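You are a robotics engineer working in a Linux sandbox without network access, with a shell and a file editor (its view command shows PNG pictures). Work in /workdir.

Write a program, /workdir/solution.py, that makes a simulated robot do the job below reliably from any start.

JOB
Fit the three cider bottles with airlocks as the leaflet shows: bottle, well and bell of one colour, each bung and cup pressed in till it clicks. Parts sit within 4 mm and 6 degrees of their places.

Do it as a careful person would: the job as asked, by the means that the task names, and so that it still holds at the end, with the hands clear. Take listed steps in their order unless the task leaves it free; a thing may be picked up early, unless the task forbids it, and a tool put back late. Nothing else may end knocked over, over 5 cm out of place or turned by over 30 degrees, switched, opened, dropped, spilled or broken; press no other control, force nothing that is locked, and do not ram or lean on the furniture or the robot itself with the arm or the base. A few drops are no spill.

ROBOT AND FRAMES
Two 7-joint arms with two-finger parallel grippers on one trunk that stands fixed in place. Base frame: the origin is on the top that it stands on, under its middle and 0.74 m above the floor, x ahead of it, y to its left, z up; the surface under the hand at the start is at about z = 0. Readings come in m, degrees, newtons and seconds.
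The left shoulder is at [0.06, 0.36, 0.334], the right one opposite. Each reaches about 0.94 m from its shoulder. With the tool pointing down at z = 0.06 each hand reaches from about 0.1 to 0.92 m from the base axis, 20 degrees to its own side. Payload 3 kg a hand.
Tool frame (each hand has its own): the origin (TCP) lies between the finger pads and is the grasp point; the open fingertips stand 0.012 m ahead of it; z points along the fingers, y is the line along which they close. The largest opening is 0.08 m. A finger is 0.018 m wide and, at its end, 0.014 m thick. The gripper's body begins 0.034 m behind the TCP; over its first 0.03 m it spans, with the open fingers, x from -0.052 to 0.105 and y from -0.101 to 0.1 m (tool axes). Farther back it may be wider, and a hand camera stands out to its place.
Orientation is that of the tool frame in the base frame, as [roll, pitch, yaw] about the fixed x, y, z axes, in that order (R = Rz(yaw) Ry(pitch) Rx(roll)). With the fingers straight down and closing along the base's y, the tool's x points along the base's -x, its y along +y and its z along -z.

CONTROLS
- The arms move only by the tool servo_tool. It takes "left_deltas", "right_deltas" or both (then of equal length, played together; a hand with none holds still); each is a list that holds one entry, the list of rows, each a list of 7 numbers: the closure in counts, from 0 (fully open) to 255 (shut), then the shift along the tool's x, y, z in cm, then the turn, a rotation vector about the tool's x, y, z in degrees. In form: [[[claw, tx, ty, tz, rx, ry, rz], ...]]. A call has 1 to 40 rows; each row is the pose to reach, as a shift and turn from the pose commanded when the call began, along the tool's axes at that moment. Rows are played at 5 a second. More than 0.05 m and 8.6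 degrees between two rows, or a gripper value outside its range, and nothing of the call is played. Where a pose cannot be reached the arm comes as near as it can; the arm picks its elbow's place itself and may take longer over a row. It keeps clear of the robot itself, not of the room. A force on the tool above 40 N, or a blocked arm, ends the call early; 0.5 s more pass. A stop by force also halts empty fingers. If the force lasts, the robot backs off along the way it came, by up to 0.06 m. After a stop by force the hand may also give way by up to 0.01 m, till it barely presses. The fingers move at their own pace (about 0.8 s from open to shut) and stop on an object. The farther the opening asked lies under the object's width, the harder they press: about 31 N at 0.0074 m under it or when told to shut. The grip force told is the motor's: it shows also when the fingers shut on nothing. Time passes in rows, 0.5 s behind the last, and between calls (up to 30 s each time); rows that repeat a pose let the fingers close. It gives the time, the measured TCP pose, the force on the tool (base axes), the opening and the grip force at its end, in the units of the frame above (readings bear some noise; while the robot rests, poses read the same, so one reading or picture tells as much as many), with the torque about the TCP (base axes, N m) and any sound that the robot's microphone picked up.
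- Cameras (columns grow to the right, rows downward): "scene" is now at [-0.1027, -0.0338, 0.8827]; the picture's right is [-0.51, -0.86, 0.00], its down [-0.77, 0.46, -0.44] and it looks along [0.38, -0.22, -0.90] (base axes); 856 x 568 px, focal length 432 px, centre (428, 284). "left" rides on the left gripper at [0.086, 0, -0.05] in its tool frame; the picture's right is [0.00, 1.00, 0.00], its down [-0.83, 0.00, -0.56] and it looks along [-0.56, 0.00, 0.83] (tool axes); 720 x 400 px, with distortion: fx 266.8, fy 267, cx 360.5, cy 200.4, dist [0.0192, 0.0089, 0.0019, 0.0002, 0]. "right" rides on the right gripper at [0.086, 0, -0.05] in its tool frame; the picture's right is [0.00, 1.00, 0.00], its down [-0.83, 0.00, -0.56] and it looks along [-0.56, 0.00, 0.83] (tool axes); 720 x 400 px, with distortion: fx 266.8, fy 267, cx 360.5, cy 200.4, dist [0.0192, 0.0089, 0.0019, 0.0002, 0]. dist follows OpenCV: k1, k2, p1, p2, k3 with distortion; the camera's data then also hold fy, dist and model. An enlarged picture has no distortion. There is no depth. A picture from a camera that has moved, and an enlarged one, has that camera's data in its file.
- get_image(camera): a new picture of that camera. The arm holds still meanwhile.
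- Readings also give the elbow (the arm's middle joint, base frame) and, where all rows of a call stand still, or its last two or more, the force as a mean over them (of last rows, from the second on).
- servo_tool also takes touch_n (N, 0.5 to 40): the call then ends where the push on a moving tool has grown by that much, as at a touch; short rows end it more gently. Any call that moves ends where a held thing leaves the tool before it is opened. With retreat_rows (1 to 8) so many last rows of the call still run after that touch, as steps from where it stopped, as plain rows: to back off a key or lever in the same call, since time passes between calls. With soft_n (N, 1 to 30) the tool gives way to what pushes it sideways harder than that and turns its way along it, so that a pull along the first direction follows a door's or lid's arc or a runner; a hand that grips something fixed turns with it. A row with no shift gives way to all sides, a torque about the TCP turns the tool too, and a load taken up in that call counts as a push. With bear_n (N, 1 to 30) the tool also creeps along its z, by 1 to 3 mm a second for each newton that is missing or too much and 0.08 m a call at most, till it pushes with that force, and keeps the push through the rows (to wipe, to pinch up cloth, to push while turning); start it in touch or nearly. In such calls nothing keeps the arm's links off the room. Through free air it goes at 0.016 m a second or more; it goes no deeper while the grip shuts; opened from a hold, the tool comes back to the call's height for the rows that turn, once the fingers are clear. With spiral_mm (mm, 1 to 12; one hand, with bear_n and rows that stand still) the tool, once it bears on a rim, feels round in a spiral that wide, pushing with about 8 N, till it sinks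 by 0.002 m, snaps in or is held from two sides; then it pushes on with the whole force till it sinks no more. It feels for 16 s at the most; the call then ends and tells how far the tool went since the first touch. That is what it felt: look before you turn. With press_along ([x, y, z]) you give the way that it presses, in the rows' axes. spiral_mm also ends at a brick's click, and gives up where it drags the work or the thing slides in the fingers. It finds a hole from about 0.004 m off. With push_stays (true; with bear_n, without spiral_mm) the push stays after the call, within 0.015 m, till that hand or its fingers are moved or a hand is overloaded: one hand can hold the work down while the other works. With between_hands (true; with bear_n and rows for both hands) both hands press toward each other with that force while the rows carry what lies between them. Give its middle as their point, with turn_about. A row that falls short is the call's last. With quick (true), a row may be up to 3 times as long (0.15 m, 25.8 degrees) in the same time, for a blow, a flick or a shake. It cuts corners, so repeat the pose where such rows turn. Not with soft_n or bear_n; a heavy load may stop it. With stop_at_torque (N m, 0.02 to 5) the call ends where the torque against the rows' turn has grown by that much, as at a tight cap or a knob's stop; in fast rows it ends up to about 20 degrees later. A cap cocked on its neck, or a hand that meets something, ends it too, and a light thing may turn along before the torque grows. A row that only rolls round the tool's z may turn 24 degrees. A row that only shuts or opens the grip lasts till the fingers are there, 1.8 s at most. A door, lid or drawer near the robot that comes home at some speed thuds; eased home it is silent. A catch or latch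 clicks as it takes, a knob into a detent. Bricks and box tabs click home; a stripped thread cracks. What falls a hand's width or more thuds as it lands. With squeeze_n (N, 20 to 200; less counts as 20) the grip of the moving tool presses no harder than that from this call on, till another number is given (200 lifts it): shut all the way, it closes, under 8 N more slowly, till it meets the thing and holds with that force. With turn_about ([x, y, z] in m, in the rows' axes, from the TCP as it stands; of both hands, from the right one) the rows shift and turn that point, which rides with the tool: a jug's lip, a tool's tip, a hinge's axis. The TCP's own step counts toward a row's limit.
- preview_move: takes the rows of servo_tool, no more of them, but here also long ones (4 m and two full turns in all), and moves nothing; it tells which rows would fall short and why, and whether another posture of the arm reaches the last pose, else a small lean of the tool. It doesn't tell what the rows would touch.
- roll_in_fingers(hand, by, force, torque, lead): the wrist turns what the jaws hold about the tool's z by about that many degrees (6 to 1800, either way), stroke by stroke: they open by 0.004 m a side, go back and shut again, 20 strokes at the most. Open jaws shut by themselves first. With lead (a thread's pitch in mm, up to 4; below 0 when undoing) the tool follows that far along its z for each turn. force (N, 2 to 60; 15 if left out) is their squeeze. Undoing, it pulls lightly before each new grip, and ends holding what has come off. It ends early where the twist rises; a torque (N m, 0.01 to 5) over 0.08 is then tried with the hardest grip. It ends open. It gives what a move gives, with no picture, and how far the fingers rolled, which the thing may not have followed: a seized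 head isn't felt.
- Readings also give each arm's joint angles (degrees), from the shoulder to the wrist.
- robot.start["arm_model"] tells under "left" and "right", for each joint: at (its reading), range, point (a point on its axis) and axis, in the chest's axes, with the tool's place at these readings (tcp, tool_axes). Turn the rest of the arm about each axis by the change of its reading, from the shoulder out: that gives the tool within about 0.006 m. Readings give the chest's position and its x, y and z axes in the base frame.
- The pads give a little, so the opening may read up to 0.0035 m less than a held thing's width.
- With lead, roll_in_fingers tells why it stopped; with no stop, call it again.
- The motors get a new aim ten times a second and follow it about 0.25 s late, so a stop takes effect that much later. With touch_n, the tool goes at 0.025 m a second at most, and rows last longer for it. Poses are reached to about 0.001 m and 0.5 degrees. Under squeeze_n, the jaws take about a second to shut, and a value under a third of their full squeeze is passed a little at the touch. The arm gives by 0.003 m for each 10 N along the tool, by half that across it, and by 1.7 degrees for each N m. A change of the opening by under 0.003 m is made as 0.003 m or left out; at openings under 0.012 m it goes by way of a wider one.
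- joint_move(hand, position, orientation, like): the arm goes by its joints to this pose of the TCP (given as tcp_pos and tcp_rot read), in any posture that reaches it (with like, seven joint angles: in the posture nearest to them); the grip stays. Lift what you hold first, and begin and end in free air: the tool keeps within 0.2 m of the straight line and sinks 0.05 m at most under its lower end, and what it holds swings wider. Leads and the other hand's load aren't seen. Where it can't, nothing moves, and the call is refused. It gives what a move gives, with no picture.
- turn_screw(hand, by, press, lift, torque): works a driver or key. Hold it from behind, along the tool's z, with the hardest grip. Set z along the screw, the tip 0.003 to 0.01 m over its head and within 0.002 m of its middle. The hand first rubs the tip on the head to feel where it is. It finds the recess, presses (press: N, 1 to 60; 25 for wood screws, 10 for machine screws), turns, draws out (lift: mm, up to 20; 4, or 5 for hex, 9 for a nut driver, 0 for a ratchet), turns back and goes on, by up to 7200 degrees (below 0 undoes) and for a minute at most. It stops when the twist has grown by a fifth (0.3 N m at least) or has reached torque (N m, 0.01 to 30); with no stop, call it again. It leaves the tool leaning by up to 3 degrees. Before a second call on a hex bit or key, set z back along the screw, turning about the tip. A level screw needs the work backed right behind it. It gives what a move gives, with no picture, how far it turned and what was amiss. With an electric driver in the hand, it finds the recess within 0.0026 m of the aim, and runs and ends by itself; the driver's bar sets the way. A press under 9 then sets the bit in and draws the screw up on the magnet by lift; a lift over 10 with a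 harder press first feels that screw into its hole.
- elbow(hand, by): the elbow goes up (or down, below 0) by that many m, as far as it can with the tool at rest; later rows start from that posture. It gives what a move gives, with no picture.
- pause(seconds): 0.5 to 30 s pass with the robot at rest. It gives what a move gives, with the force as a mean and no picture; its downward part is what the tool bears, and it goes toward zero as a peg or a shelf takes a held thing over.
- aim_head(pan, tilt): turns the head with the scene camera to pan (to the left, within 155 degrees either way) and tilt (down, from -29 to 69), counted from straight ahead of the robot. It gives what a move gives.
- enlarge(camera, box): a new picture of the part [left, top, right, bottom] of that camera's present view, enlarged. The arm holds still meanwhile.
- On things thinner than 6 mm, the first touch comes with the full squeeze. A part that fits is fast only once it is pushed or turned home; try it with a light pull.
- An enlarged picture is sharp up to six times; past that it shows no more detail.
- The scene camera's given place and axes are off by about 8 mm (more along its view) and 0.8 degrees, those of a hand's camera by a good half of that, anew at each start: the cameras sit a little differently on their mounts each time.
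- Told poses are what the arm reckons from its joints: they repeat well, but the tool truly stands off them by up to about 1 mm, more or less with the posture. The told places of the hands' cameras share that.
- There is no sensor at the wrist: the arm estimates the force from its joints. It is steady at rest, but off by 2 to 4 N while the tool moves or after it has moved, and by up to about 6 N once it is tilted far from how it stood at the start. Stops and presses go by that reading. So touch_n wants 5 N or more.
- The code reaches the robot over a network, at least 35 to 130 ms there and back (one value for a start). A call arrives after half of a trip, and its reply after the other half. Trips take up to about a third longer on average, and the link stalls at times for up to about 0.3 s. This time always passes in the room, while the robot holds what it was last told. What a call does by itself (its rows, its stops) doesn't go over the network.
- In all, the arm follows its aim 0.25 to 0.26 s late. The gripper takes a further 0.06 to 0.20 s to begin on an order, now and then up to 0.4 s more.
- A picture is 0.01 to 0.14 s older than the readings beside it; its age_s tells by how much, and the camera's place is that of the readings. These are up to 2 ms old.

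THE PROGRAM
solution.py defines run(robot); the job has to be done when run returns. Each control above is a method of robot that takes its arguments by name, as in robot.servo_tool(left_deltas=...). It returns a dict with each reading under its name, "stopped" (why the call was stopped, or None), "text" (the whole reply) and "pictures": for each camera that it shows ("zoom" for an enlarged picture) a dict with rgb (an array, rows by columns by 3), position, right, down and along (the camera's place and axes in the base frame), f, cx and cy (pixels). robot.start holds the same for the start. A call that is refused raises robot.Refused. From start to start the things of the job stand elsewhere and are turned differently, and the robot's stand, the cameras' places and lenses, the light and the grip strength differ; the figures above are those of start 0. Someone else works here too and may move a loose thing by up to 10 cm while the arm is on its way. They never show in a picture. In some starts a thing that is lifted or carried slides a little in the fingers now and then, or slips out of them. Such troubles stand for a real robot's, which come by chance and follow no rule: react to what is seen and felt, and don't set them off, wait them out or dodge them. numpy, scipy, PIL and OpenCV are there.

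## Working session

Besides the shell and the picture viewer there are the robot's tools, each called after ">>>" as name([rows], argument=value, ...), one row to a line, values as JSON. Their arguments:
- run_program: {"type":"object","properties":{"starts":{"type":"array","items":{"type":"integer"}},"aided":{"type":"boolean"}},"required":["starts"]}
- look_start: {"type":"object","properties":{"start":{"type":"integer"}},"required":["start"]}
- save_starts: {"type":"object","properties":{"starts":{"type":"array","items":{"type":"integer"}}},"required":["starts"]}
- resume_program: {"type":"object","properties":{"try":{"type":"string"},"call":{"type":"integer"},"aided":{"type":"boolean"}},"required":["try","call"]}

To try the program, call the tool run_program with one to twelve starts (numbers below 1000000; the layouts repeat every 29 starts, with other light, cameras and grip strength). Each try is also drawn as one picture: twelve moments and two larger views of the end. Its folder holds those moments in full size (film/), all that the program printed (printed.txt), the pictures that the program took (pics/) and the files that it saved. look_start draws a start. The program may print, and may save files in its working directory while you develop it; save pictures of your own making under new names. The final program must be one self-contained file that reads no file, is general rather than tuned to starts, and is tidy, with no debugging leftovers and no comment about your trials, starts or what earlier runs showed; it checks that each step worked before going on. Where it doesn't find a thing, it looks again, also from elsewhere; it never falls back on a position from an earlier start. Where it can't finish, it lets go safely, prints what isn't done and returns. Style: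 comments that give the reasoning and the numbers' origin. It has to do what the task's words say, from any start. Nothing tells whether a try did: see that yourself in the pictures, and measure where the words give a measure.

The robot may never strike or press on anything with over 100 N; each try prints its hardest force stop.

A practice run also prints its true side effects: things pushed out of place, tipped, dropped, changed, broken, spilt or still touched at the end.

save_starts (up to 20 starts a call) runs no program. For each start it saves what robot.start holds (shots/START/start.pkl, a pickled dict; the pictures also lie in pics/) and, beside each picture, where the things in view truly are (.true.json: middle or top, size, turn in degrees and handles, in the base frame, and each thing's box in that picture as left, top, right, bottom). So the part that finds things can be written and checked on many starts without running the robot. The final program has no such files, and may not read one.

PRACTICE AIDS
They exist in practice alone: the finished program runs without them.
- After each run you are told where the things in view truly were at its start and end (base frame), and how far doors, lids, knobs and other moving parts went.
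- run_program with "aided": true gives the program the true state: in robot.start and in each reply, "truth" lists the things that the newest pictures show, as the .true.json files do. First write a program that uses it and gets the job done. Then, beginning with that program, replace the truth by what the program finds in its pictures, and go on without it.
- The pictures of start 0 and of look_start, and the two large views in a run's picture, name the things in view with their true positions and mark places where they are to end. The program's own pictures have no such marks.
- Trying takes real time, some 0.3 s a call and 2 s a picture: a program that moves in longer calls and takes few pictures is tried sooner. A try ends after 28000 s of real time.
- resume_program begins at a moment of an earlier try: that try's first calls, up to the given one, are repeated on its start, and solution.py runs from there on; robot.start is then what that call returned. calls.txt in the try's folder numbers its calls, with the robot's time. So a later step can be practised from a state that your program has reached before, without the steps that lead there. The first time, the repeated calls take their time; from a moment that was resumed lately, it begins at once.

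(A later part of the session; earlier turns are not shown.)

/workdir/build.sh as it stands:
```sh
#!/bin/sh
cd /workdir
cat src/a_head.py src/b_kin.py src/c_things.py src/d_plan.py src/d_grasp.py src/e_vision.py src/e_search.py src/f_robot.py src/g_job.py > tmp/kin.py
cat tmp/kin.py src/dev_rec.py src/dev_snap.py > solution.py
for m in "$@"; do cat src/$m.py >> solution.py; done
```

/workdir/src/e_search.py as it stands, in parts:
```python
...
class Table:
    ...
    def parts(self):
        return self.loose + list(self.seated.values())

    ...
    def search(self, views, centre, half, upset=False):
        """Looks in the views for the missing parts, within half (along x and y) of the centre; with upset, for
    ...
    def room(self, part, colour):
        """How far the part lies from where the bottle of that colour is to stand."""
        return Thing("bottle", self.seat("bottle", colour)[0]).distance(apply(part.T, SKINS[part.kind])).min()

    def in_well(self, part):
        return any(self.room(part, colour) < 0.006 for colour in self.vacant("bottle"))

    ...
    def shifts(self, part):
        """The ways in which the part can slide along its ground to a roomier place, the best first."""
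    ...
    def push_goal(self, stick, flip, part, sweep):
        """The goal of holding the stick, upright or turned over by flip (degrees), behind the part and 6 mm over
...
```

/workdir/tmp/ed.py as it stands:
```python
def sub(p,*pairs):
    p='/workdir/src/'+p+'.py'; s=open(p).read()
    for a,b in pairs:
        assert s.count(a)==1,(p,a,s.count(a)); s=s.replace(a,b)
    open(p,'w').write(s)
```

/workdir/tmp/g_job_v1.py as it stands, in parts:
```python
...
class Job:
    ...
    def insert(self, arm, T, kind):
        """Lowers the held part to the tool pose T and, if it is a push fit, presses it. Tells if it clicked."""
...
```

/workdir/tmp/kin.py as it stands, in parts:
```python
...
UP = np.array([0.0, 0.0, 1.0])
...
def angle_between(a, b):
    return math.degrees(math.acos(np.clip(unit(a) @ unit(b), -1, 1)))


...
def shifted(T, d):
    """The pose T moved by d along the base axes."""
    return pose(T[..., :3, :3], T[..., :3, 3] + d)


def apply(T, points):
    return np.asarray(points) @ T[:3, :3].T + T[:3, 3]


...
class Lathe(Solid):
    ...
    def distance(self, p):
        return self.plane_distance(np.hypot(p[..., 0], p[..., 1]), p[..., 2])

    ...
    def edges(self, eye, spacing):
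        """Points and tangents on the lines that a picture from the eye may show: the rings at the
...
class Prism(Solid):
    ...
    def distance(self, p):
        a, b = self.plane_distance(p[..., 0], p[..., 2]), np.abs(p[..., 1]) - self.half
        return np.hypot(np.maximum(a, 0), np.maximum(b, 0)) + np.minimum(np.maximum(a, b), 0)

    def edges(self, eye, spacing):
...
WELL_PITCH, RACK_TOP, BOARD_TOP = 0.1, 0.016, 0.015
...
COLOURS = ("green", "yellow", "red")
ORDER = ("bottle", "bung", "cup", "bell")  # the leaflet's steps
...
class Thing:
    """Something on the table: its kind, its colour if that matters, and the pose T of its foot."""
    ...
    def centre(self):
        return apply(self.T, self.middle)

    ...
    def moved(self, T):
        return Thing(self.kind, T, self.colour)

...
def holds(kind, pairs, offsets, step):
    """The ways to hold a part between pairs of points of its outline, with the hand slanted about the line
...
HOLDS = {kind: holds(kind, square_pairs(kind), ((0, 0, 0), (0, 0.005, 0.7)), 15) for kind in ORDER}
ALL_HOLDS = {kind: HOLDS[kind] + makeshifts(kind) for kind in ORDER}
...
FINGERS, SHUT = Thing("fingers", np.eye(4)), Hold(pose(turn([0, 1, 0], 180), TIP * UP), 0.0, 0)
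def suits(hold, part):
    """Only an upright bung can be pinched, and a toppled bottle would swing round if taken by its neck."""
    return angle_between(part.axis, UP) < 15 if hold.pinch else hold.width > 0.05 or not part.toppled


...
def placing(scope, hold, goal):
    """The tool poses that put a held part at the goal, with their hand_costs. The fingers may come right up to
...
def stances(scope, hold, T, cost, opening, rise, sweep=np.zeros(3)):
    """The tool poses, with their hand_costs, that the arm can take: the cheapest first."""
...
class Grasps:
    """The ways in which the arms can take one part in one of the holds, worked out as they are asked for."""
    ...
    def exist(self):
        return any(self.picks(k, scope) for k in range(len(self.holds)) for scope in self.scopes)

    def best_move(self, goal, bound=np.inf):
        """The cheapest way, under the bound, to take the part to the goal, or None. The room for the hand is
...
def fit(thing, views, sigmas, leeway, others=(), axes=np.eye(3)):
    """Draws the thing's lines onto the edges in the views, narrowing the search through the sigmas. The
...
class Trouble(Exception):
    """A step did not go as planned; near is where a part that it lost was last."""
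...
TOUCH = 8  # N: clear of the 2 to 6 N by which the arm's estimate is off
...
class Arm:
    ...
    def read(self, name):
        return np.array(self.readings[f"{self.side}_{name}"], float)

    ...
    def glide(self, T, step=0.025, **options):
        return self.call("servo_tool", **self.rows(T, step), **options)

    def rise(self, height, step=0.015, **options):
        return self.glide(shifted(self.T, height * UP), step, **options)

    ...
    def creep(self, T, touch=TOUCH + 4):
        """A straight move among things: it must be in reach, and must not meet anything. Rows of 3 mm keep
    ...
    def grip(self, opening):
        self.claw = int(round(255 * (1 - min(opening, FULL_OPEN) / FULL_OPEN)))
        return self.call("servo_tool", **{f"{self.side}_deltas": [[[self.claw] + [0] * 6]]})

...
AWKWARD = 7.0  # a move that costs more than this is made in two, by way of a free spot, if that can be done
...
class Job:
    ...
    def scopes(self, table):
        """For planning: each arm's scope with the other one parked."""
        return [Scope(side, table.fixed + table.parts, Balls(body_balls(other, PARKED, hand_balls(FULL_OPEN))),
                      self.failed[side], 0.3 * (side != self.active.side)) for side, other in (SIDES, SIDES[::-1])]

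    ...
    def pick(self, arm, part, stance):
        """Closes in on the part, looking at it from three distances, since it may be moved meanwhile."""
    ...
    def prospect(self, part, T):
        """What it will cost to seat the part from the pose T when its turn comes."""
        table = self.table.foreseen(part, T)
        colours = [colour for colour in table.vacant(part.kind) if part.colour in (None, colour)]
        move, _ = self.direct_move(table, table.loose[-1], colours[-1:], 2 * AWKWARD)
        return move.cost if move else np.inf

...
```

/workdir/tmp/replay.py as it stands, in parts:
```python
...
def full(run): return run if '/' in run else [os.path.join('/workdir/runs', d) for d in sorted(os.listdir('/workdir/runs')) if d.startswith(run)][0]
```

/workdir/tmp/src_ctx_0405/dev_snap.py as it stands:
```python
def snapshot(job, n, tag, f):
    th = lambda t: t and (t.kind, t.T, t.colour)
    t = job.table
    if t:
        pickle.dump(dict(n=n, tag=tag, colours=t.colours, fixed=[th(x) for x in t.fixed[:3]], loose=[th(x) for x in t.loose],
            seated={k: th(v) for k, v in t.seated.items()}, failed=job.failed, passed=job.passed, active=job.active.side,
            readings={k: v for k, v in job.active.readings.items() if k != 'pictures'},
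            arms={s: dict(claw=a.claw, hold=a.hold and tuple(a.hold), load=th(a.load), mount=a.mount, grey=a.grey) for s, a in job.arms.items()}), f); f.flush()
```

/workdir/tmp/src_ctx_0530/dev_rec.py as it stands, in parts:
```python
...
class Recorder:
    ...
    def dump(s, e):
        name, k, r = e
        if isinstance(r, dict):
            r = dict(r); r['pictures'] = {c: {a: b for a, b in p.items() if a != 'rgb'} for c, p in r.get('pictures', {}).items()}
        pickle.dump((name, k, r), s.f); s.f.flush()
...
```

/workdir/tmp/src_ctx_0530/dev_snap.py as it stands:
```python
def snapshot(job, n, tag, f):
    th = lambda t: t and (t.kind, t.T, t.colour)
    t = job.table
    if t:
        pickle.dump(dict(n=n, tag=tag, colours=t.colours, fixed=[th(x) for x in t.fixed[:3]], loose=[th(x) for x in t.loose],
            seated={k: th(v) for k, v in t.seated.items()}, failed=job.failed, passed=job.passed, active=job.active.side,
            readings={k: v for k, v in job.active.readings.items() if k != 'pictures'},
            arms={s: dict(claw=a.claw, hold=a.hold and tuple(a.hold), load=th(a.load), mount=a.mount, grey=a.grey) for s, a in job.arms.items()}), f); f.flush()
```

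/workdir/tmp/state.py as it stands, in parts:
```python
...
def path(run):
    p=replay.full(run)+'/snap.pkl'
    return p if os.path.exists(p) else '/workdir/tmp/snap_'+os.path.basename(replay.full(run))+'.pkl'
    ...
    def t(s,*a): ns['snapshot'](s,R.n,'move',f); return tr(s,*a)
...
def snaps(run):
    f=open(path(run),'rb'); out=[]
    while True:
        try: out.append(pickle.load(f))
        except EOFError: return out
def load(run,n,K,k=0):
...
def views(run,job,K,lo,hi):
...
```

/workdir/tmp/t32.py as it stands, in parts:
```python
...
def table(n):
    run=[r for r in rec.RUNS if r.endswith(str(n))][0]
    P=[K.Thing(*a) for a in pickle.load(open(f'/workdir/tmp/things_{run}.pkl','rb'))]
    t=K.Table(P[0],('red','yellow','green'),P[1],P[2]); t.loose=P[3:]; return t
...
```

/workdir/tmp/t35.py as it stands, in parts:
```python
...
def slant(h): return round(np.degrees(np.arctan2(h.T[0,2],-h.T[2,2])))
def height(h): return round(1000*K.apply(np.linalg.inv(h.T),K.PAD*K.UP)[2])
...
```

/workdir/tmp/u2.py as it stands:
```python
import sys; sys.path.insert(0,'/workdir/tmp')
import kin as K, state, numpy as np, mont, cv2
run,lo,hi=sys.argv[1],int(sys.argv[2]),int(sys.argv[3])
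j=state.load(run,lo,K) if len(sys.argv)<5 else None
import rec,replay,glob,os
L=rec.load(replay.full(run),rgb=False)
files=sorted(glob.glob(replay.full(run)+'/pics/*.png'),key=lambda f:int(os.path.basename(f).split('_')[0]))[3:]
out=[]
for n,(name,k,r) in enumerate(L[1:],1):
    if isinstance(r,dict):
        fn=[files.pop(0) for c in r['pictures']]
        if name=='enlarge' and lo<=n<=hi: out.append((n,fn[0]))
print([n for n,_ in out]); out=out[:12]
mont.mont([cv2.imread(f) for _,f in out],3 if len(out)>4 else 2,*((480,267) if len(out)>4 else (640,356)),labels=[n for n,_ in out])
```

```bash
cd /workdir/tmp; export OMP_NUM_THREADS=1 OPENBLAS_NUM_THREADS=1; cat > d20.py <<'E'
from d1 import *
import state,rec,os
run='032_start332'
S=state.snaps(run); n=[s['n'] for s in S if 'no way' in s['tag']][0]
j0=state.load(run,n,K); t=j0.table
if not os.path.exists('bung332.pkl'):
    V=state.views(run,j0,K,n-12,n); t.search(V,np.array([.195,0,0]),(.2,.3)); p=t.loose.pop(); pickle.dump((p.kind,p.T,p.colour),open('bung332.pkl','wb'))
p=Thing(*pickle.load(open('bung332.pkl','rb'))); t.loose.append(p); print(p.centre,p.axis,[(str(o),o.centre) for o in t.loose])
j=t35.J(t); t0=time.time(); g=Grasps(j.scopes(t),p,ALL_HOLDS); ok=[k for k in range(len(g.holds)) if np.isfinite(g.room(k)[1]).any()]
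print(len(g.holds),'room',len(ok),'picks',sum(bool(g.picks(k,s)) for k in ok for s in g.scopes),time.time()-t0)
print([(t35.slant(g.holds[k]),t35.height(g.holds[k]),round(g.holds[k].width,3),round(float(g.holds[k].cost+g.room(k)[1].min()),1)) for k in ok][:20])
S=t.shifts(p); print(len(S),np.array(S)[:,:2].tolist()[:0])
for sw in S[:40:2]:
    out=[]
    for stick,flip in ((FINGERS,0),([o for o in t.loose if o.kind=='cup'][0],180),([o for o in t.loose if o.kind=='cup'][0],0)):
        g=t.push_goal(stick,flip,p,sw)
        if not g: out.append(None); continue
        if stick is FINGERS:
          for sc in j.scopes(t):
            T,c,o=placing(sc,SHUT,g); out.append((len(T),int(np.isfinite(c).sum()),len(stances(sc,SHUT,T,c,o,g.rise,g.sweep))))
        else: out.append(len(g.poses))
    print(sw,out)
E
python d20.py
```

```text
snapshot 370 no way is found to take a bung
[ 0.195 -0.003  0.015] [ 0.183 -0.983  0.   ] [('green bell', array([ 0.202, -0.496,  0.024])), ('red bell', array([ 0.166, -0.29 ,  0.028])), ('cup', array([ 0.456, -0.007,  0.019])), ('cup', array([ 0.406, -0.133,  0.019])), ('cup', array([ 0.463, -0.124,  0.019])), ('yellow bell', array([0.419, 0.494, 0.018])), ('bung', array([ 0.195, -0.003,  0.015]))]
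1428 room 0 picks 0 4.09491491317749
[]
97 []
[-0.078 -0.078  0.   ] [None, None, None]
[-0.078  0.078  0.   ] [None, None, None]
[-0.067 -0.087  0.   ] [None, None, 24]
[-0.067  0.087  0.   ] [None, None, None]
[-0.077 -0.021  0.   ] [None, None, None]
[-0.079 -0.01   0.   ] [None, None, None]
[-0.079  0.01   0.   ] [None, None, None]
[-0.08  0.    0.  ] [None, None, None]
[-0.069 -0.04   0.   ] [None, None, None]
[-0.102  0.042  0.   ] [None, None, None]
[-0.055 -0.095  0.   ] [None, None, 24]
[-0.106 -0.028  0.   ] [None, None, None]
[-0.106  0.028  0.   ] [None, None, None]
[-0.109 -0.014  0.   ] [None, None, None]
[-0.057  0.057  0.   ] [None, None, None]
[-0.049 -0.063  0.   ] [None, None, 24]
[-0.05  -0.007  0.   ] [None, None, None]
[-0.049  0.063  0.   ] [None, None, None]
[-0.048 -0.013  0.   ] [None, None, None]
[-0.042  0.102  0.   ] [(72, 0, 0), (72, 0, 0), 24, 24]
```

```bash
cd /workdir/tmp; export OMP_NUM_THREADS=1 OPENBLAS_NUM_THREADS=1; python - <<'E'
from d1 import *
import state
for run,n in (('032_start334',88),('032_start324',64),('032_start324',110)):
    j=state.load(run,n,K); t=j.table; p=[p for p in t.loose if p.kind=='bung' and t.in_well(p)][0]; print(p.centre,[t.well(c) for c in COLOURS])
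E
sed -n 89,94p ../runs/032_start334/calls.txt | cut -c1-150
cd ..; cat > src/p13.py <<'E'


def run(robot):
    side = 'left' if robot.start['left_tcp_pos'][2] < 0.1 else 'right'
    arm = Arm(robot, side, dict(robot.start)); arm.claw = 99
    def say(n): print(n, np.round(arm.T[:3, 3] * 1000, 1), 'w', arm.opening, 'g', arm.read('grip_force'), arm.force)
    def truth(): print([(t['centre'], t['tilt']) for t in robot.get_image(camera=side)['truth'] if 'bung' in t['name'] and math.dist(t['centre'], arm.T[:3, 3]) < .07])
    well, bung = ([0.27, 0.05], [0.2765, 0.048]) if arm.T[1, 3] > 0 else ([0.27, -0.25], [0.2565, -0.2455])
    say('start'); arm.rise(0.0003)
    for w in (0.028, 0.027, 0.026):
        arm.grip(w); say(w)
        if arm.gripping: break
        arm.grip(0.036)
    arm.rise(0.001); arm.glide(shifted(arm.T, np.r_[np.subtract(well, bung), 0]), 0.003); say('centred'); truth()
    for k in range(4):
        arm.rise(-0.003, 0.001, touch_n=20); say('down')
    truth(); arm.grip(0); say('shut'); arm.rise(0.08); say('up'); truth()
E
./build.sh p13
```

```text
snapshot 90 relocate
[0.276 0.048 0.032] [array([0.27 , 0.25 , 0.016]), array([0.27 , 0.15 , 0.016]), array([0.27 , 0.05 , 0.016])]
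snapshot 64 relocate
[ 0.256 -0.246  0.032] [array([ 0.27 , -0.151,  0.016]), array([ 0.27 , -0.251,  0.016]), array([ 0.27 , -0.351,  0.016])]
snapshot 112 relocate
[ 0.258 -0.246  0.032] [array([ 0.27 , -0.151,  0.016]), array([ 0.27 , -0.251,  0.016]), array([ 0.27 , -0.351,  0.016])]
89 129.0 s servo_tool
90 129.1 s enlarge
91 131.2 s servo_tool
92 132.1 s servo_tool
93 133.3 s servo_tool
94 134.3 s servo_tool
```

>>> resume_program(try="032_start334", call=91, aided=true)

```text
start 334: the program ran to its end; ended at 144 s after 13 calls; force stops 0; side effects: cider bung is still touched; picture: runs/033_start334/film.png
truly, at the start (base frame, m): green cider bottle middle [0.291, 0.538, 0.084], turned -176.0 degrees; green airlock bell middle [0.294, -0.3, 0.028], turned -23.0 degrees; yellow cider bottle middle [0.268, 0.387, 0.084], turned 30.0 degrees; yellow airlock bell middle [0.175, 0.177, 0.028], turned 173.0 degrees; red cider bottle middle [0.418, 0.152, 0.084], turned -154.0 degrees; red airlock bell middle [0.364, 0.011, 0.028], turned 90.0 degrees; rubber bung middle [0.473, -0.122, 0.016], turned 38.0 degrees; airlock cup middle [0.156, 0.002, 0.019], turned -135.0 degrees; rubber bung middle [0.276, 0.048, 0.032], turned -149.0 degrees; airlock cup middle [0.44, -0.307, 0.019], turned 134.0 degrees; rubber bung middle [0.179, -0.2, 0.016], turned 101.0 degrees; airlock cup middle [0.495, -0.236, 0.019], turned -79.0 degrees; leaflet middle [0.6, 0.207, 0.133], turned -92.0 degrees; airlock board middle [0.32, -0.165, 0.016], turned -90.0 degrees
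truly, at the end (base frame, m): green cider bottle middle [0.291, 0.538, 0.084], turned -176.0 degrees; green airlock bell middle [0.294, -0.3, 0.028], turned -23.0 degrees; yellow cider bottle middle [0.268, 0.387, 0.084], turned 30.0 degrees; yellow airlock bell middle [0.175, 0.177, 0.028], turned 173.0 degrees; red cider bottle middle [0.418, 0.152, 0.084], turned -154.0 degrees; red airlock bell middle [0.364, 0.011, 0.028], turned 90.0 degrees; rubber bung middle [0.473, -0.122, 0.016], turned 38.0 degrees; airlock cup middle [0.156, 0.002, 0.019], turned -135.0 degrees; rubber bung middle [0.267, 0.054, 0.11], turned -128.0 degrees; airlock cup middle [0.44, -0.307, 0.019], turned 134.0 degrees; rubber bung middle [0.179, -0.2, 0.016], turned 101.0 degrees; airlock cup middle [0.495, -0.236, 0.019], turned -79.0 degrees; airlock board middle [0.32, -0.165, 0.016], turned -90.0 degrees; leaflet middle [0.6, 0.207, 0.133], turned -92.0 degrees
start [274.8  51.7  60.5] w 0.0489 g 0.1 [ 0.8 -1.6  1.9]
0.028 [274.8  51.6  60.4] w 0.0273 g 5.8 [ 1.  -1.9  0.9]
centred [267.9  53.5  61.3] w 0.0273 g 5.8 [ 1.4 -1.6  0.2]
[([0.268, 0.054, 0.035], 11)]
down [268.2  53.5  59.4] w 0.0273 g 5.5 [ 1.2 -1.6  1.5]
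down [268.9  52.5  58.5] w 0.0273 g 5.4 [ 1.4 -2.4  7.8]
down [269.1  52.   55.8] w 0.0273 g 5.7 [ 1.4 -2.9  8.5]
down [268.7  51.9  52.8] w 0.0273 g 5.8 [ 2.  -2.5  8.4]
[([0.268, 0.053, 0.033], 4)]
shut [268.3  52.1  52.5] w 0.0234 g 30.2 [-0.4 -0.8  9.1]
up [267.8  53.4 129.9] w 0.0234 g 29.4 [-0.4 -1.6 -0.3]
[([0.267, 0.054, 0.11], 3)]
```

>>> resume_program(try="032_start324", call=68, aided=true)

```text
start 324: the program ran to its end; ended at 108 s after 13 calls; force stops 0; side effects: cider bung is still touched; picture: runs/034_start324/film.png
truly, at the start (base frame, m): green cider bottle middle [0.165, 0.045, 0.084], turned 23.0 degrees; green airlock bell middle [0.432, -0.464, 0.028], turned 89.0 degrees; yellow cider bottle middle [0.409, 0.005, 0.084], turned 179.0 degrees; yellow airlock bell middle [0.294, -0.513, 0.043], turned -7.0 degrees; red cider bottle middle [0.429, 0.134, 0.084], turned 31.0 degrees; red airlock bell middle [0.466, -0.668, 0.043], turned -38.0 degrees; rubber bung middle [0.35, -0.365, 0.013], turned 71.0 degrees; rubber bung middle [0.257, -0.245, 0.032], turned 41.0 degrees; airlock cup middle [0.461, -0.54, 0.034], turned 63.0 degrees; rubber bung middle [0.43, -0.366, 0.016], turned 166.0 degrees; leaflet middle [0.62, -0.197, 0.133], turned -80.0 degrees; airlock board middle [0.357, -0.605, 0.016], turned -84.0 degrees
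truly, at the end (base frame, m): green cider bottle middle [0.165, 0.045, 0.084], turned 23.0 degrees; green airlock bell middle [0.432, -0.464, 0.028], turned 89.0 degrees; yellow cider bottle middle [0.409, 0.005, 0.084], turned 179.0 degrees; yellow airlock bell middle [0.294, -0.513, 0.043], turned -7.0 degrees; red cider bottle middle [0.429, 0.134, 0.084], turned 31.0 degrees; red airlock bell middle [0.466, -0.668, 0.043], turned -38.0 degrees; rubber bung middle [0.35, -0.365, 0.013], turned 71.0 degrees; rubber bung middle [0.27, -0.251, 0.112], turned 63.0 degrees; airlock cup middle [0.461, -0.54, 0.034], turned 63.0 degrees; rubber bung middle [0.43, -0.366, 0.016], turned 166.0 degrees; airlock cup middle [0.173, -0.455, 0.019], turned -100.0 degrees; leaflet middle [0.62, -0.197, 0.133], turned -80.0 degrees; airlock board middle [0.357, -0.605, 0.016], turned -84.0 degrees
start [ 259.  -243.9   61.4] w 0.049 g 0.0 [1.  1.1 0.1]
0.028 [ 259.  -243.9   61.4] w 0.0282 g 1.2 [ 0.7  1.1 -0.1]
centred [ 272.7 -248.7   62.8] w 0.0282 g 1.3 [0.4 1.  0.4]
[([0.269, -0.251, 0.034], 5)]
down [ 272.5 -248.8   60.2] w 0.0286 g 1.6 [1.1 1.9 1.1]
down [ 272.5 -248.1   57.4] w 0.0286 g 1.4 [1.1 1.7 2.5]
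down [ 272.3 -248.3   54.4] w 0.0286 g 0.8 [1.4 1.2 1.8]
down [ 272.2 -248.8   51.2] w 0.0286 g 1.3 [0.7 0.5 1.1]
[([0.27, -0.251, 0.032], 0)]
shut [ 272.2 -248.8   51. ] w 0.0235 g 25.8 [0.8 0.5 0.1]
up [ 272.6 -248.9  130.3] w 0.0235 g 26.3 [ 1.8  0.4 -0.4]
[([0.27, -0.251, 0.112], 0)]
```

```bash
cd /workdir/tmp; export OMP_NUM_THREADS=1 OPENBLAS_NUM_THREADS=1; python - <<'E'
import sys; sys.path.insert(0,'/workdir/tmp')
from ed import sub
sub('f_robot',('''    def close_on(self, hold):
        """Closes the fingers for that hold, and tells whether they have met what they should."""
        if hold.pinch:
            # The fingertips feel their way down to the well's rim and keep a hair above it. They close only
            # 2.5 mm on the rubber, which gives about 4 N: a harder grip squeezes it out.
            self.rise(-0.0045, 0.001, touch_n=6)
            self.rise(0.0003)
            self.grip(hold.width - 0.0025)
        else:
            self.grip(0)
''','''    def dig_in(self, shift):
        """Gets the fingers round a bung that stands only 2 mm out of a well. They fit beside it in the well's
        middle alone, and no more than 28 mm apart. So their tips feel their way down to the rim, pinch the rubber
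        with some 4 N (more would squeeze it out), take it to the middle by the shift, and slide down its sides."""
        self.rise(-0.0045, 0.001, touch_n=6)
        self.rise(0.0003)
        for opening in (0.028, 0.027, 0.026):
            if not self.gripping:
                self.grip(0.036)  # the fingers make no step under 3 mm
                self.grip(opening)
        if self.gripping:
            self.rise(0.001)
            self.glide(shifted(self.T, shift), 0.003)
            self.rise(-0.011, 0.001, touch_n=20)

    def close_on(self, hold):
        """Shuts the fingers, and tells whether they have met what they should for that hold."""
        self.grip(0)
'''))
sub('g_job',('''            if not arm.close_on(stance.hold):
''','''            if stance.hold.pinch:
                shift = (self.table.well_under(part) - part.centre) * [1, 1, 0]
                arm.dig_in(shift)
                part = part.moved(shifted(part.T, shift))
            if not arm.close_on(stance.hold):
'''),('''        self.table.loose.remove(part)
        # Along the line''','''        self.table.loose.remove(seen)
        # Along the line'''),('''            if np.linalg.norm(T[:3, 3] - arm.T[:3, 3]) > 0.0015:
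                arm.creep(T, TOUCH)
''','''            if np.linalg.norm(T[:3, 3] - arm.T[:3, 3]) > 0.0015:
                arm.creep(T, TOUCH)
            seen = part
'''),('''                    # After a pinch, a second move with a firm hold is better than a long way.
                    worst = AWKWARD - 2 if move.pick.hold.pinch else 3 * AWKWARD
                    cost = move.cost + min(self.prospect(part, move.place.T @ move.place.hold.T), worst)
''','''                    cost = move.cost + min(self.prospect(part, move.place.T @ move.place.hold.T), 3 * AWKWARD)
'''))
sub('d_grasp',('''                    cost += 30 * hold.pinch * math.dist(a.T[:3, 3], b.T[:3, 3])  # a pinch does not last for long
''',''))
sub('e_search',('''        near the rack; for a bung that has to be pinched out of a well, as near as may be. The bounds keep them
        within the stretch of table that the parts are laid out on, and well away from its edges."""''','''        near the rack. The bounds keep them within the stretch of table that the parts are laid out on, and well
        away from its edges."""'''),('''        anchor, pull = (part, 3) if part.kind == "bung" and self.in_well(part) else (self.rack, 0.6)
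        score = np.minimum(room, 1) - pull * np.linalg.norm(points - anchor.centre, axis=-1) - 9 * (room < 0.55)
''','''        score = np.minimum(room, 1) - 0.6 * np.linalg.norm(points - self.rack.centre, axis=-1) - 9 * (room < 0.55)
'''))
E
cat > d21.py <<'E'
from d1 import *
import state
j0=state.load('032_start332',370,K); t=j0.table
p=Thing(*pickle.load(open('bung332.pkl','rb'))); t.loose.append(p); j=t35.J(t); scopes=j.scopes(t); t0=time.time()
S=t.shifts(p)
sticks=[Grasps(scopes,s,HOLDS) for s in t.loose if s.kind in('cup','bell')]
print([(str(g.part),g.exist()) for g in sticks])
for k,sw in enumerate(S):
    out=[]
    for flip in (180,0):
        for kind in ('cup','bell'):
            gs=[g for g in sticks if g.part.kind==kind]
            goal=t.push_goal(gs[0].part,flip,p,sw)
            if goal:
                ms=list(filter(None,[g.best_move(goal,20) for g in gs])); out.append((kind,flip,len(goal.poses),[round(float(m.cost),1) for m in ms]))
    if out: print(k,sw[:2],out,'%.0f'%(time.time()-t0),flush=True)
    if time.time()-t0>200: break
E
cd ..; ./build.sh dev_main; cd tmp; python d21.py
```

```text
snapshot 370 no way is found to take a bung
[('green bell', True), ('red bell', True), ('cup', True), ('cup', True), ('cup', True), ('yellow bell', True)]
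4 [-0.067 -0.087] [('cup', 0, 24, [])] 6
20 [-0.055 -0.095] [('cup', 0, 24, [])] 11
23 [-0.055  0.095] [('cup', 0, 24, [])] 13
30 [-0.049 -0.063] [('cup', 0, 24, [])] 17
35 [-0.042 -0.102] [('cup', 180, 24, []), ('cup', 0, 48, []), ('bell', 0, 144, [])] 26
38 [-0.042  0.102] [('cup', 180, 24, []), ('cup', 0, 24, []), ('bell', 0, 48, [])] 31
43 [-0.04  -0.069] [('cup', 0, 24, [])] 34
44 [-0.04   0.069] [('cup', 0, 24, [])] 35
47 [-0.028 -0.106] [('cup', 180, 24, []), ('bell', 180, 24, []), ('cup', 0, 48, []), ('bell', 0, 168, [])] 45
50 [-0.028  0.106] [('cup', 180, 24, []), ('bell', 180, 24, []), ('cup', 0, 24, []), ('bell', 0, 72, [])] 51
51 [-0.031 -0.074] [('cup', 180, 24, []), ('cup', 0, 48, []), ('bell', 0, 144, [])] 59
52 [-0.031  0.074] [('cup', 180, 24, []), ('cup', 0, 24, []), ('bell', 0, 48, [7.5])] 63
53 [-0.03 -0.04] [('cup', 0, 24, [])] 65
64 [-0.025 -0.043] [('cup', 0, 24, [])] 69
65 [-0.014 -0.109] [('cup', 180, 48, []), ('bell', 180, 24, []), ('cup', 0, 24, []), ('bell', 0, 144, [])] 76
66 [-0.025  0.043] [('cup', 0, 24, [])] 77
67 [-0.014  0.109] [('cup', 180, 24, []), ('cup', 0, 24, []), ('bell', 0, 48, [])] 82
68 [-0.021 -0.077] [('cup', 180, 24, []), ('bell', 180, 24, []), ('cup', 0, 48, []), ('bell', 0, 168, [])] 90
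71 [-0.021  0.077] [('cup', 180, 24, []), ('bell', 180, 24, []), ('cup', 0, 24, []), ('bell', 0, 72, [])] 96
74 [-0.019 -0.046] [('cup', 180, 24, []), ('cup', 0, 48, []), ('bell', 0, 144, [5.8])] 104
75 [-0.019  0.046] [('cup', 180, 24, []), ('cup', 0, 24, []), ('bell', 0, 48, [6.0])] 108
76 [-0.018 -0.024] [('cup', 0, 24, [])] 110
78 [-0.01  -0.079] [('cup', 180, 48, []), ('bell', 180, 24, []), ('cup', 0, 24, []), ('bell', 0, 144, [])] 117
79 [-0.015 -0.026] [('cup', 0, 24, [])] 119
80 [-0.015  0.026] [('cup', 0, 24, [])] 121
81 [-0.01   0.079] [('cup', 180, 24, []), ('cup', 0, 24, []), ('bell', 0, 48, [])] 125
82 [-0.013 -0.048] [('cup', 180, 24, []), ('bell', 180, 24, []), ('cup', 0, 48, []), ('bell', 0, 168, [])] 133
83 [-0.013  0.048] [('cup', 180, 24, []), ('bell', 180, 24, []), ('cup', 0, 24, []), ('bell', 0, 72, [])] 139
84 [-0.   -0.11] [('cup', 180, 72, []), ('cup', 0, 24, []), ('bell', 0, 144, [])] 146
85 [-0.011 -0.028] [('cup', 180, 24, []), ('cup', 0, 48, []), ('bell', 0, 144, [15.3, 5.8])] 154
86 [-0.011  0.028] [('cup', 180, 24, []), ('cup', 0, 24, []), ('bell', 0, 48, [12.7, 5.7])] 158
87 [0.   0.11] [('cup', 180, 48, []), ('cup', 0, 24, []), ('bell', 0, 144, [])] 165
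88 [-0.008 -0.029] [('cup', 180, 24, []), ('bell', 180, 24, []), ('cup', 0, 48, []), ('bell', 0, 168, [9.2])] 173
89 [-0.008  0.029] [('cup', 180, 24, []), ('bell', 180, 24, []), ('cup', 0, 24, []), ('bell', 0, 72, [])] 179
90 [-0.007 -0.05 ] [('cup', 180, 48, []), ('bell', 180, 24, []), ('cup', 0, 24, []), ('bell', 0, 144, [])] 185
91 [-0.007  0.05 ] [('cup', 180, 24, []), ('cup', 0, 24, []), ('bell', 0, 48, [])] 190
92 [-0.   -0.08] [('cup', 180, 72, []), ('cup', 0, 24, []), ('bell', 0, 144, [])] 196
93 [-0.004 -0.03 ] [('cup', 180, 48, []), ('bell', 180, 24, []), ('cup', 0, 24, []), ('bell', 0, 144, [8.8])] 202
```

```bash
cd /workdir/tmp; export OMP_NUM_THREADS=1 OPENBLAS_NUM_THREADS=1; python - <<'E'
import sys; sys.path.insert(0,'/workdir/tmp')
from ed import sub
sub('g_job',('''        table, scopes, moves, patience = self.table, self.scopes(self.table), [], 40
''','''        table, scopes, moves = self.table, self.scopes(self.table), []
'''),('''                goal = patience and bound > AWKWARD and table.push_goal(grasps.part, flip, part, sweep)
                if goal:
                    moves, patience = moves + list(filter(None, [grasps.best_move(goal, bound)])), patience - 1
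''','''                goal = bound > AWKWARD and table.push_goal(grasps.part, flip, part, sweep)
                moves += filter(None, [goal and grasps.best_move(goal, bound)])
'''),('''        for things, play in ((table.loose, 4), (table.fixed, 0.5)):
            for k, thing in enumerate(things):
                if thing.kind not in ("rack", "foot") and thing.distance(found.centre[None])[0] < 0.06:
                    seen, support = fit(thing, views, (0.0015, 0.0007), (0.002, 0.002, 0.0002, 0.1, 0.1, play), [found])
                    things[k] = seen if support > 0.4 else thing
''','''        for thing in [*table.loose, table.leaflet, table.board]:
            if thing.distance(found.centre[None])[0] < 0.06:
                leeway = (0.002, 0.002, 0.0002, 0.1, 0.1, 4 if thing.kind in ORDER else 0.5)
                seen, support = fit(thing, views, (0.0015, 0.0007), leeway, [found])
                thing.T = seen.T if support > 0.4 else thing.T
'''),('''        return Trouble(text, parts[0].centre)
''','''        return Impasse(text, parts[0].centre)
'''),('''                    troubles += 4  # a hunt in vain takes as long as several other mishaps
                    raise Trouble(f"a {table.step} is not to be found", near)
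''','''                    raise Impasse(f"a {table.step} is not to be found", near)
'''),('''                near, troubles = trouble.near, troubles + 1
''','''                near, troubles = trouble.near, troubles + trouble.weight
'''),('''                shift = (self.table.well_under(part) - part.centre) * [1, 1, 0]
''','''                shift = min((self.table.well(colour) - part.centre for colour in COLOURS), key=np.linalg.norm) * [1, 1, 0]
'''))
sub('f_robot',('''    """A step did not go as planned; near is where a part that it lost was last."""

''','''    """A step did not go as planned; near is where a part that it lost was last."""
    weight = 1  # how much it counts toward giving up

'''),('''class Refusal(Trouble):''','''class Impasse(Trouble):
    """A long search has been in vain. Another look may help, but many will not."""
    weight = 5


class Refusal(Trouble):'''))
sub('d_grasp',('''def suits(hold, part):
    """Only an upright bung can be pinched, and a toppled bottle would swing round if taken by its neck."""
    return angle_between(part.axis, UP) < 15 if hold.pinch else hold.width > 0.05 or not part.toppled
''','''def suits(hold, part, obstacles):
    """A pinch is for a bung that stands in a well; and a toppled bottle would swing round if taken by its neck."""
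    if not hold.pinch:
        return hold.width > 0.05 or not part.toppled
    x, y, _ = apply(np.linalg.inv(next(thing.T for thing in obstacles if thing.kind == "rack")), part.centre)
    return angle_between(part.axis, UP) < 15 and min(math.hypot(x, y - k * WELL_PITCH) for k in (-1, 0, 1)) < 0.02
'''),('''        self.holds = [hold for hold in choice[part.kind] if suits(hold, part)]
''','''        self.holds = [hold for hold in choice[part.kind] if suits(hold, part, scopes[0].obstacles)]
'''),("a pinch takes it lightly, with the very fingertips.","a pinch begins with the very fingertips."))
E
cd ..; ./build.sh dev_main; cd tmp; sed -n '/^\[187\] MOVE/,/^\[224\] MOVE/p' ../runs/032_start327/dev.txt | cut -c1-150; python - <<'E'
import sys; sys.path.insert(0,'/workdir/tmp')
import rec,replay,numpy as np
L=rec.load(replay.full('032_start327'),rgb=False)
for n in range(198,212):
    name,k,r=L[n]
    if isinstance(r,dict) and 'right_tcp_pos' in r: print(n,name,r['right_tcp_pos'],r['right_gripper_width'],r['right_grip_force'],r['right_contact_force'],r['stopped'])
E
python u2.py 032_start327 195 216 x
```

```text
[187] MOVE cup at [ 0.257 -0.463  0.034] tilt 90 -> [ 0.479 -0.611  0.026] right cost 3.2 slant 120 h 9.5 cpu 92
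[198] t=316 relocate cup  sup 0.60
[201] t=322 relocate cup  sup 0.59
[201] t=322 relocate cup  sup 0.60
[204] t=325 relocate cup  sup 0.66
[204] t=325 relocate cup  sup 0.63
TROUBLE the fingers did not close on the cup as they should None
[207] MOVE cup at [ 0.258 -0.462  0.034] tilt 90 -> [ 0.489 -0.611  0.026] right cost 4.7 slant 120 h 9.5 cpu 97
TROUBLE the cup is no longer where it was [ 0.2582 -0.4621  0.0344]
[224] t=350 hunt missing [] cpu 101
[224] MOVE yellow bottle at [0.131 0.055 0.083] tilt 0 -> yellow right cost 0.5 slant 15 h 156.0 cpu 136
200 servo_tool [0.3027, -0.4806, 0.0714] 0.0357 0.2 [1.3, 0.0, 0.5] None
203 servo_tool [0.2856, -0.4753, 0.04] 0.0357 0.1 [0.8, -0.7, 0.5] None
205 servo_tool [0.2857, -0.4753, 0.0402] 0.0 34.0 [0.9, -0.7, 0.5] None
206 servo_tool [0.2857, -0.4752, 0.0406] 0.035 0.1 [1.5, -0.5, 0.7] None
207 servo_tool [0.3298, -0.4877, 0.1175] 0.035 0.1 [0.9, 1.1, 1.9] None
208 servo_tool [0.3297, -0.4876, 0.1172] 0.035 0.2 [0.8, 1.0, 1.9] None
209 joint_move [0.3219, -0.5004, 0.1156] 0.035 0.1 [1.8, -0.1, 1.9] None
210 joint_move [0.3167, -0.5121, 0.1145] 0.035 0.0 [1.8, 0.2, 1.9] None
211 joint_move [0.3124, -0.5214, 0.1138] 0.035 0.1 [1.3, 0.3, 1.0] None
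[198, 201, 204, 212]
```

View /workdir/tmp/m.jpg

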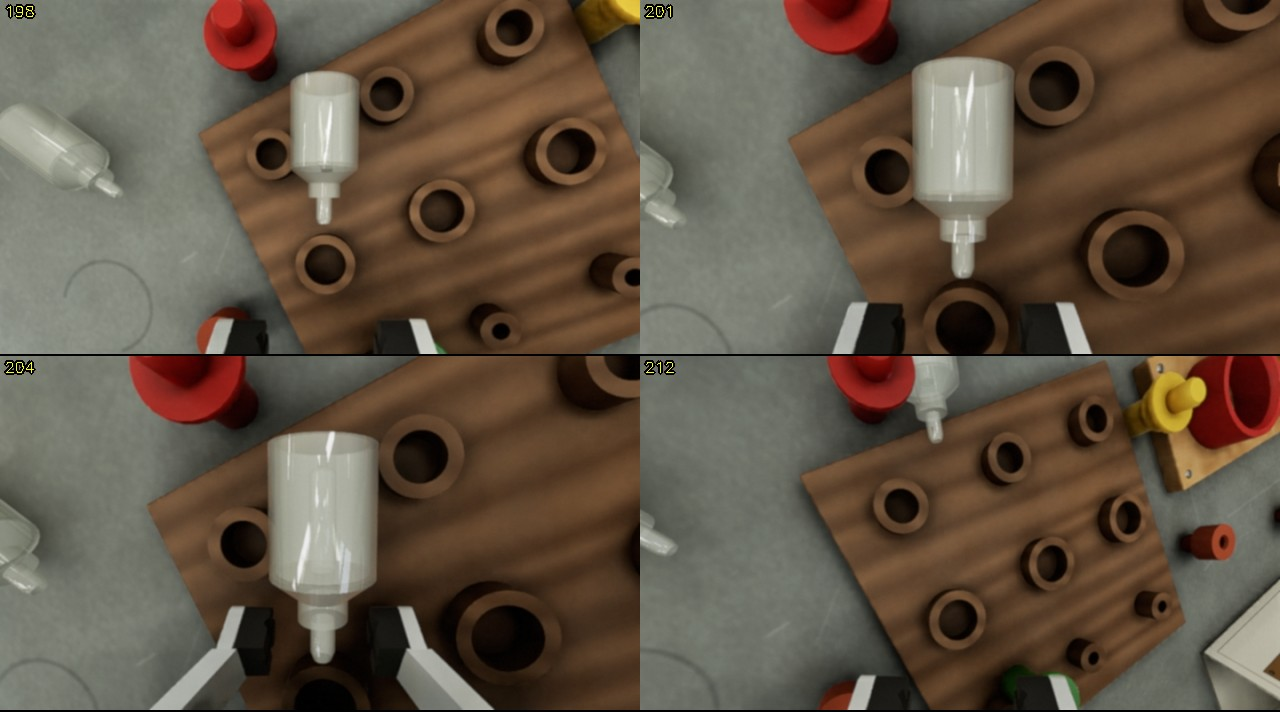

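```bash
cd /workdir; for f in runs/0[23]*/dev.txt; do awk -v f=$f '/MOVE/{m=""; if ($0 ~ /MOVE cup at/ && $0 ~ / h (9|1[0-9])\.[0-9] /) {m=$0; sub(/.*cost/,"cost",m); n=0}} /held|TROUBLE/{ if (m!="" && n<2) {n++; s=$0; sub(/.*held /,"",s); print substr(f,6,12), m, "|", substr(s,1,70)} }' $f; done | cut -c1-150
```

```text
026_start295 cost 4.8 slant 135 h 12.0 cpu 58 | sup 0.13 slant 136 h 11.9 y 0.0/0.02 w 0.0072 g 43.3 
026_start295 cost 4.8 slant 135 h 12.0 cpu 58 | sup 0.13 slant 138 h 11.2 y 0.2/0.01 w 0.0072 g 43.6 
026_start298 cost 3.6 slant 120 h 9.5 cpu 71 | TROUBLE the fingers did not close on the cup as they should None
026_start298 cost 4.3 slant 120 h 9.5 cpu 79 | TROUBLE the cup lies otherwise than planned for None
026_start298 cost 4.8 slant 120 h 9.5 cpu 89 | sup 0.63 slant 121 h -1.6 y -0.2/-0.00 w 0.0070 g 41.0 
026_start298 cost 4.8 slant 120 h 9.5 cpu 89 | sup 0.62 slant 120 h -0.5 y 0.8/0.00 w 0.0070 g 41.8 
026_start300 cost 4.4 slant 135 h 12.0 cpu 116 | sup 0.47 slant 139 h 1.2 y -0.1/0.02 w 0.0078 g 29.4 
026_start300 cost 4.4 slant 135 h 12.0 cpu 116 | sup 0.62 slant 136 h -0.7 y 0.3/0.02 w 0.0078 g 29.4 
027_start292 cost 4.4 slant -90 h 12.0 cpu 35 | sup 0.47 slant -90 h 12.4 y -0.5/0.01 w 0.0075 g 35.4 err [0.8 9.4 0.7
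027_start292 cost 4.4 slant -90 h 12.0 cpu 35 | sup 0.17 slant -90 h 12.7 y 0.0/-0.00 w 0.0075 g 34.9 err [6.1 8.9 1. 
027_start292 cost 3.3 slant 135 h 12.0 cpu 143 | TROUBLE the cup is no longer where it was [0.5014 0.2255 0.0532]
027_start303 cost 2.7 slant 135 h 12.0 cpu 251 | TROUBLE the cup is no longer where it was [ 0.3564 -0.017   0.0385]
027_start303 cost 7.1 slant -90 h 12.0 cpu 323 | TROUBLE the cup lies otherwise than planned for None
028_start306 cost 3.1 slant 105 h 10.7 cpu 49 | SLIP sup 0.56 slant 105 h -4.3 y -0.2/0.00 w 0.0070 g 34.9 
028_start306 cost 3.1 slant 105 h 10.7 cpu 49 | sup 0.58 slant 105 h -4.1 y -0.1/0.00 w 0.0070 g 35.4 
029_start311 cost 2.2 slant 105 h 12.0 cpu 35 | sup 0.63 slant 118 h 3.8 y 0.2/-0.00 w 0.0074 g 43.4 
029_start311 cost 2.2 slant 105 h 12.0 cpu 35 | SLIP sup 0.60 slant 117 h 3.9 y -0.1/-0.00 w 0.0074 g 43.0 
029_start314 cost 5.8 slant -90 h 12.0 cpu 45 | sup 0.29 slant -93 h 11.6 y 0.0/-0.00 w 0.0073 g 43.6 
029_start314 cost 5.8 slant -90 h 12.0 cpu 45 | sup 0.03 slant -90 h 12.0 y -0.0/0.00 w 0.0073 g 43.5 
029_start315 cost 2.5 slant -90 h 12.0 cpu 56 | sup 0.29 slant -92 h 10.9 y -0.3/0.01 w 0.0075 g 34.0 
029_start315 cost 2.5 slant -90 h 12.0 cpu 56 | sup 0.19 slant -92 h 11.1 y 0.0/-0.00 w 0.0075 g 33.6 
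029_start315 cost 3.5 slant -120 h 12.0 cpu 62 | TROUBLE the cup is no longer where it was [0.4627 0.0697 0.0362]
029_start317 cost 2.6 slant 105 h 12.0 cpu 40 | SLIP sup 0.56 slant 105 h -3.0 y -0.3/-0.02 w 0.0078 g 31.8 
029_start317 cost 2.6 slant 105 h 12.0 cpu 40 | sup 0.60 slant 105 h -3.3 y -0.4/-0.04 w 0.0078 g 32.0 
030_start318 cost 2.7 slant 75 h 12.0 cpu 48 | SLIP sup 0.71 slant 74 h 2.5 y -0.0/-0.02 w 0.0076 g 38.2 
030_start318 cost 2.7 slant 75 h 12.0 cpu 48 | sup 0.64 slant 74 h 2.4 y -0.2/-0.01 w 0.0076 g 37.8 
030_start321 cost 4.3 slant -90 h 12.0 cpu 45 | sup 0.29 slant -91 h 11.3 y -1.1/0.02 w 0.0074 g 37.3 
030_start321 cost 4.3 slant -90 h 12.0 cpu 45 | sup 0.32 slant -95 h 11.0 y -0.3/0.00 w 0.0074 g 36.7 
030_start329 cost 4.7 slant 105 h 10.7 cpu 104 | sup 0.17 slant 106 h 10.6 y -0.1/0.00 w 0.0070 g 35.8 
030_start329 cost 4.7 slant 105 h 10.7 cpu 104 | sup 0.07 slant 103 h 11.8 y -0.0/-0.00 w 0.0070 g 36.0 
030_start344 cost 2.6 slant -90 h 12.0 cpu 53 | sup 0.20 slant -89 h 11.7 y -0.0/0.00 w 0.0073 g 43.2 
030_start344 cost 2.6 slant -90 h 12.0 cpu 53 | sup 0.00 slant -90 h 12.0 y 0.0/0.00 w 0.0073 g 43.1 
030_start344 cost 2.6 slant 135 h 12.0 cpu 135 | TROUBLE the cup is no longer where it was [ 0.4587 -0.208   0.052 ]
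032_start327 cost 3.2 slant 120 h 9.5 cpu 92 | TROUBLE the fingers did not close on the cup as they should None
032_start327 cost 4.7 slant 120 h 9.5 cpu 97 | TROUBLE the cup is no longer where it was [ 0.2582 -0.4621  0.0344]
032_start335 cost 3.3 slant 90 h 12.0 cpu 65 | SLIP sup 0.51 slant 96 h -3.2 y 0.4/0.00 w 0.0073 g 27.8 
032_start335 cost 3.3 slant 90 h 12.0 cpu 65 | sup 0.67 slant 94 h -5.1 y 0.5/0.01 w 0.0073 g 28.3 
032_start347 cost 2.7 slant 75 h 12.0 cpu 51 | SLIP sup 0.47 slant 75 h -5.0 y -0.3/-0.01 w 0.0076 g 38.1 
032_start347 cost 2.7 slant 75 h 12.0 cpu 51 | sup 0.64 slant 76 h -5.5 y -0.1/-0.04 w 0.0076 g 37.7 
032_start373 cost 2.6 slant -90 h 12.0 cpu 51 | sup 0.22 slant -90 h 11.6 y -0.0/0.00 w 0.0074 g 35.2 
032_start373 cost 2.6 slant -90 h 12.0 cpu 51 | sup 0.00 slant -90 h 11.5 y 0.0/-0.00 w 0.0074 g 35.0 
```

```bash
cd /workdir/tmp; export OMP_NUM_THREADS=1 OPENBLAS_NUM_THREADS=1; python - <<'E'
import sys; sys.path.insert(0,'/workdir/tmp')
from ed import sub
sub('d_grasp',("(0.038, 0.0374, 0.4), (0.012, 0.0174, 0.6)],","(0.038, 0.0374, 0.4), (0.003, 0.0086, 1.0), (0.0, 0.0086, 1.3)],"),
("# Grips square to a part's axis: the height of the pads' middle, the part's width there (m), and a cost.\n","# Grips square to a part's axis: the height of the pads' middle, the part's width there (m), and a cost. They keep\n# off the cup's collar and cone, from which the pads would squeeze it away.\n"))
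E
cd ..; ./build.sh dev_main; cd tmp; python - <<'E'
from d1 import *
print([(t35.slant(h),t35.height(h)) for h in HOLDS['cup'] if h.width<.01],len(ALL_HOLDS['cup']))
E
(timeout 500 python w6.py 032_start327 032_start324 032_start334 032_start332 > o1.txt 2>&1 &); timeout 500 python w6.py 032_start373 032_start347 032_start335 032_start326 > o2.txt 2>&1; sleep 20; cat o1.txt o2.txt
```

```text
[(180, 3), (165, 3), (105, 3), (90, 3), (75, 3), (-75, 3), (-90, 3), (-105, 3), (-165, 3), (135, -1), (120, 0), (105, 2), (90, 3), (75, 4), (-75, 4), (-90, 3), (-105, 2), (-120, 0), (-135, -1), (180, 0), (165, 0), (150, 0), (135, 0), (120, 0), (105, 0), (90, 0), (75, 0), (60, 0), (-75, 0), (-90, 0), (-105, 0), (-120, 0), (-135, 0), (-150, 0), (-165, 0), (135, -4), (120, -3), (105, -1), (90, 0), (75, 1), (60, 2), (-60, 3), (-75, 1), (-90, 0), (-105, -1), (-120, -3), (-135, -4)] 1814
032_start327 59s (routes 8) aside 4  [with cup g1 3s] cup>:12s50 [with bell g1 3s]
032_start324 32s (routes 2) aside 2  PINCH [ 0.257 -0.246]->[0.29  0.249] bun>:8p
032_start334 33s (routes 10) aside 1  PINCH [0.277 0.048]->[0.483 0.546] bun>:7p [to bell g1 4s] [with bell g1 3s]
032_start332 52s (routes 5) aside 2 
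032_start373 40s (routes 3) aside 4  cup>:8s-50
032_start347 34s (routes 8) aside 1  [to cup g1 3s] [with cup g1 3s]
032_start335 44s (routes 9) aside 2  [to bung g1 4s] [with bung g1 2s]
032_start326 40s (routes 4) aside 2 
```

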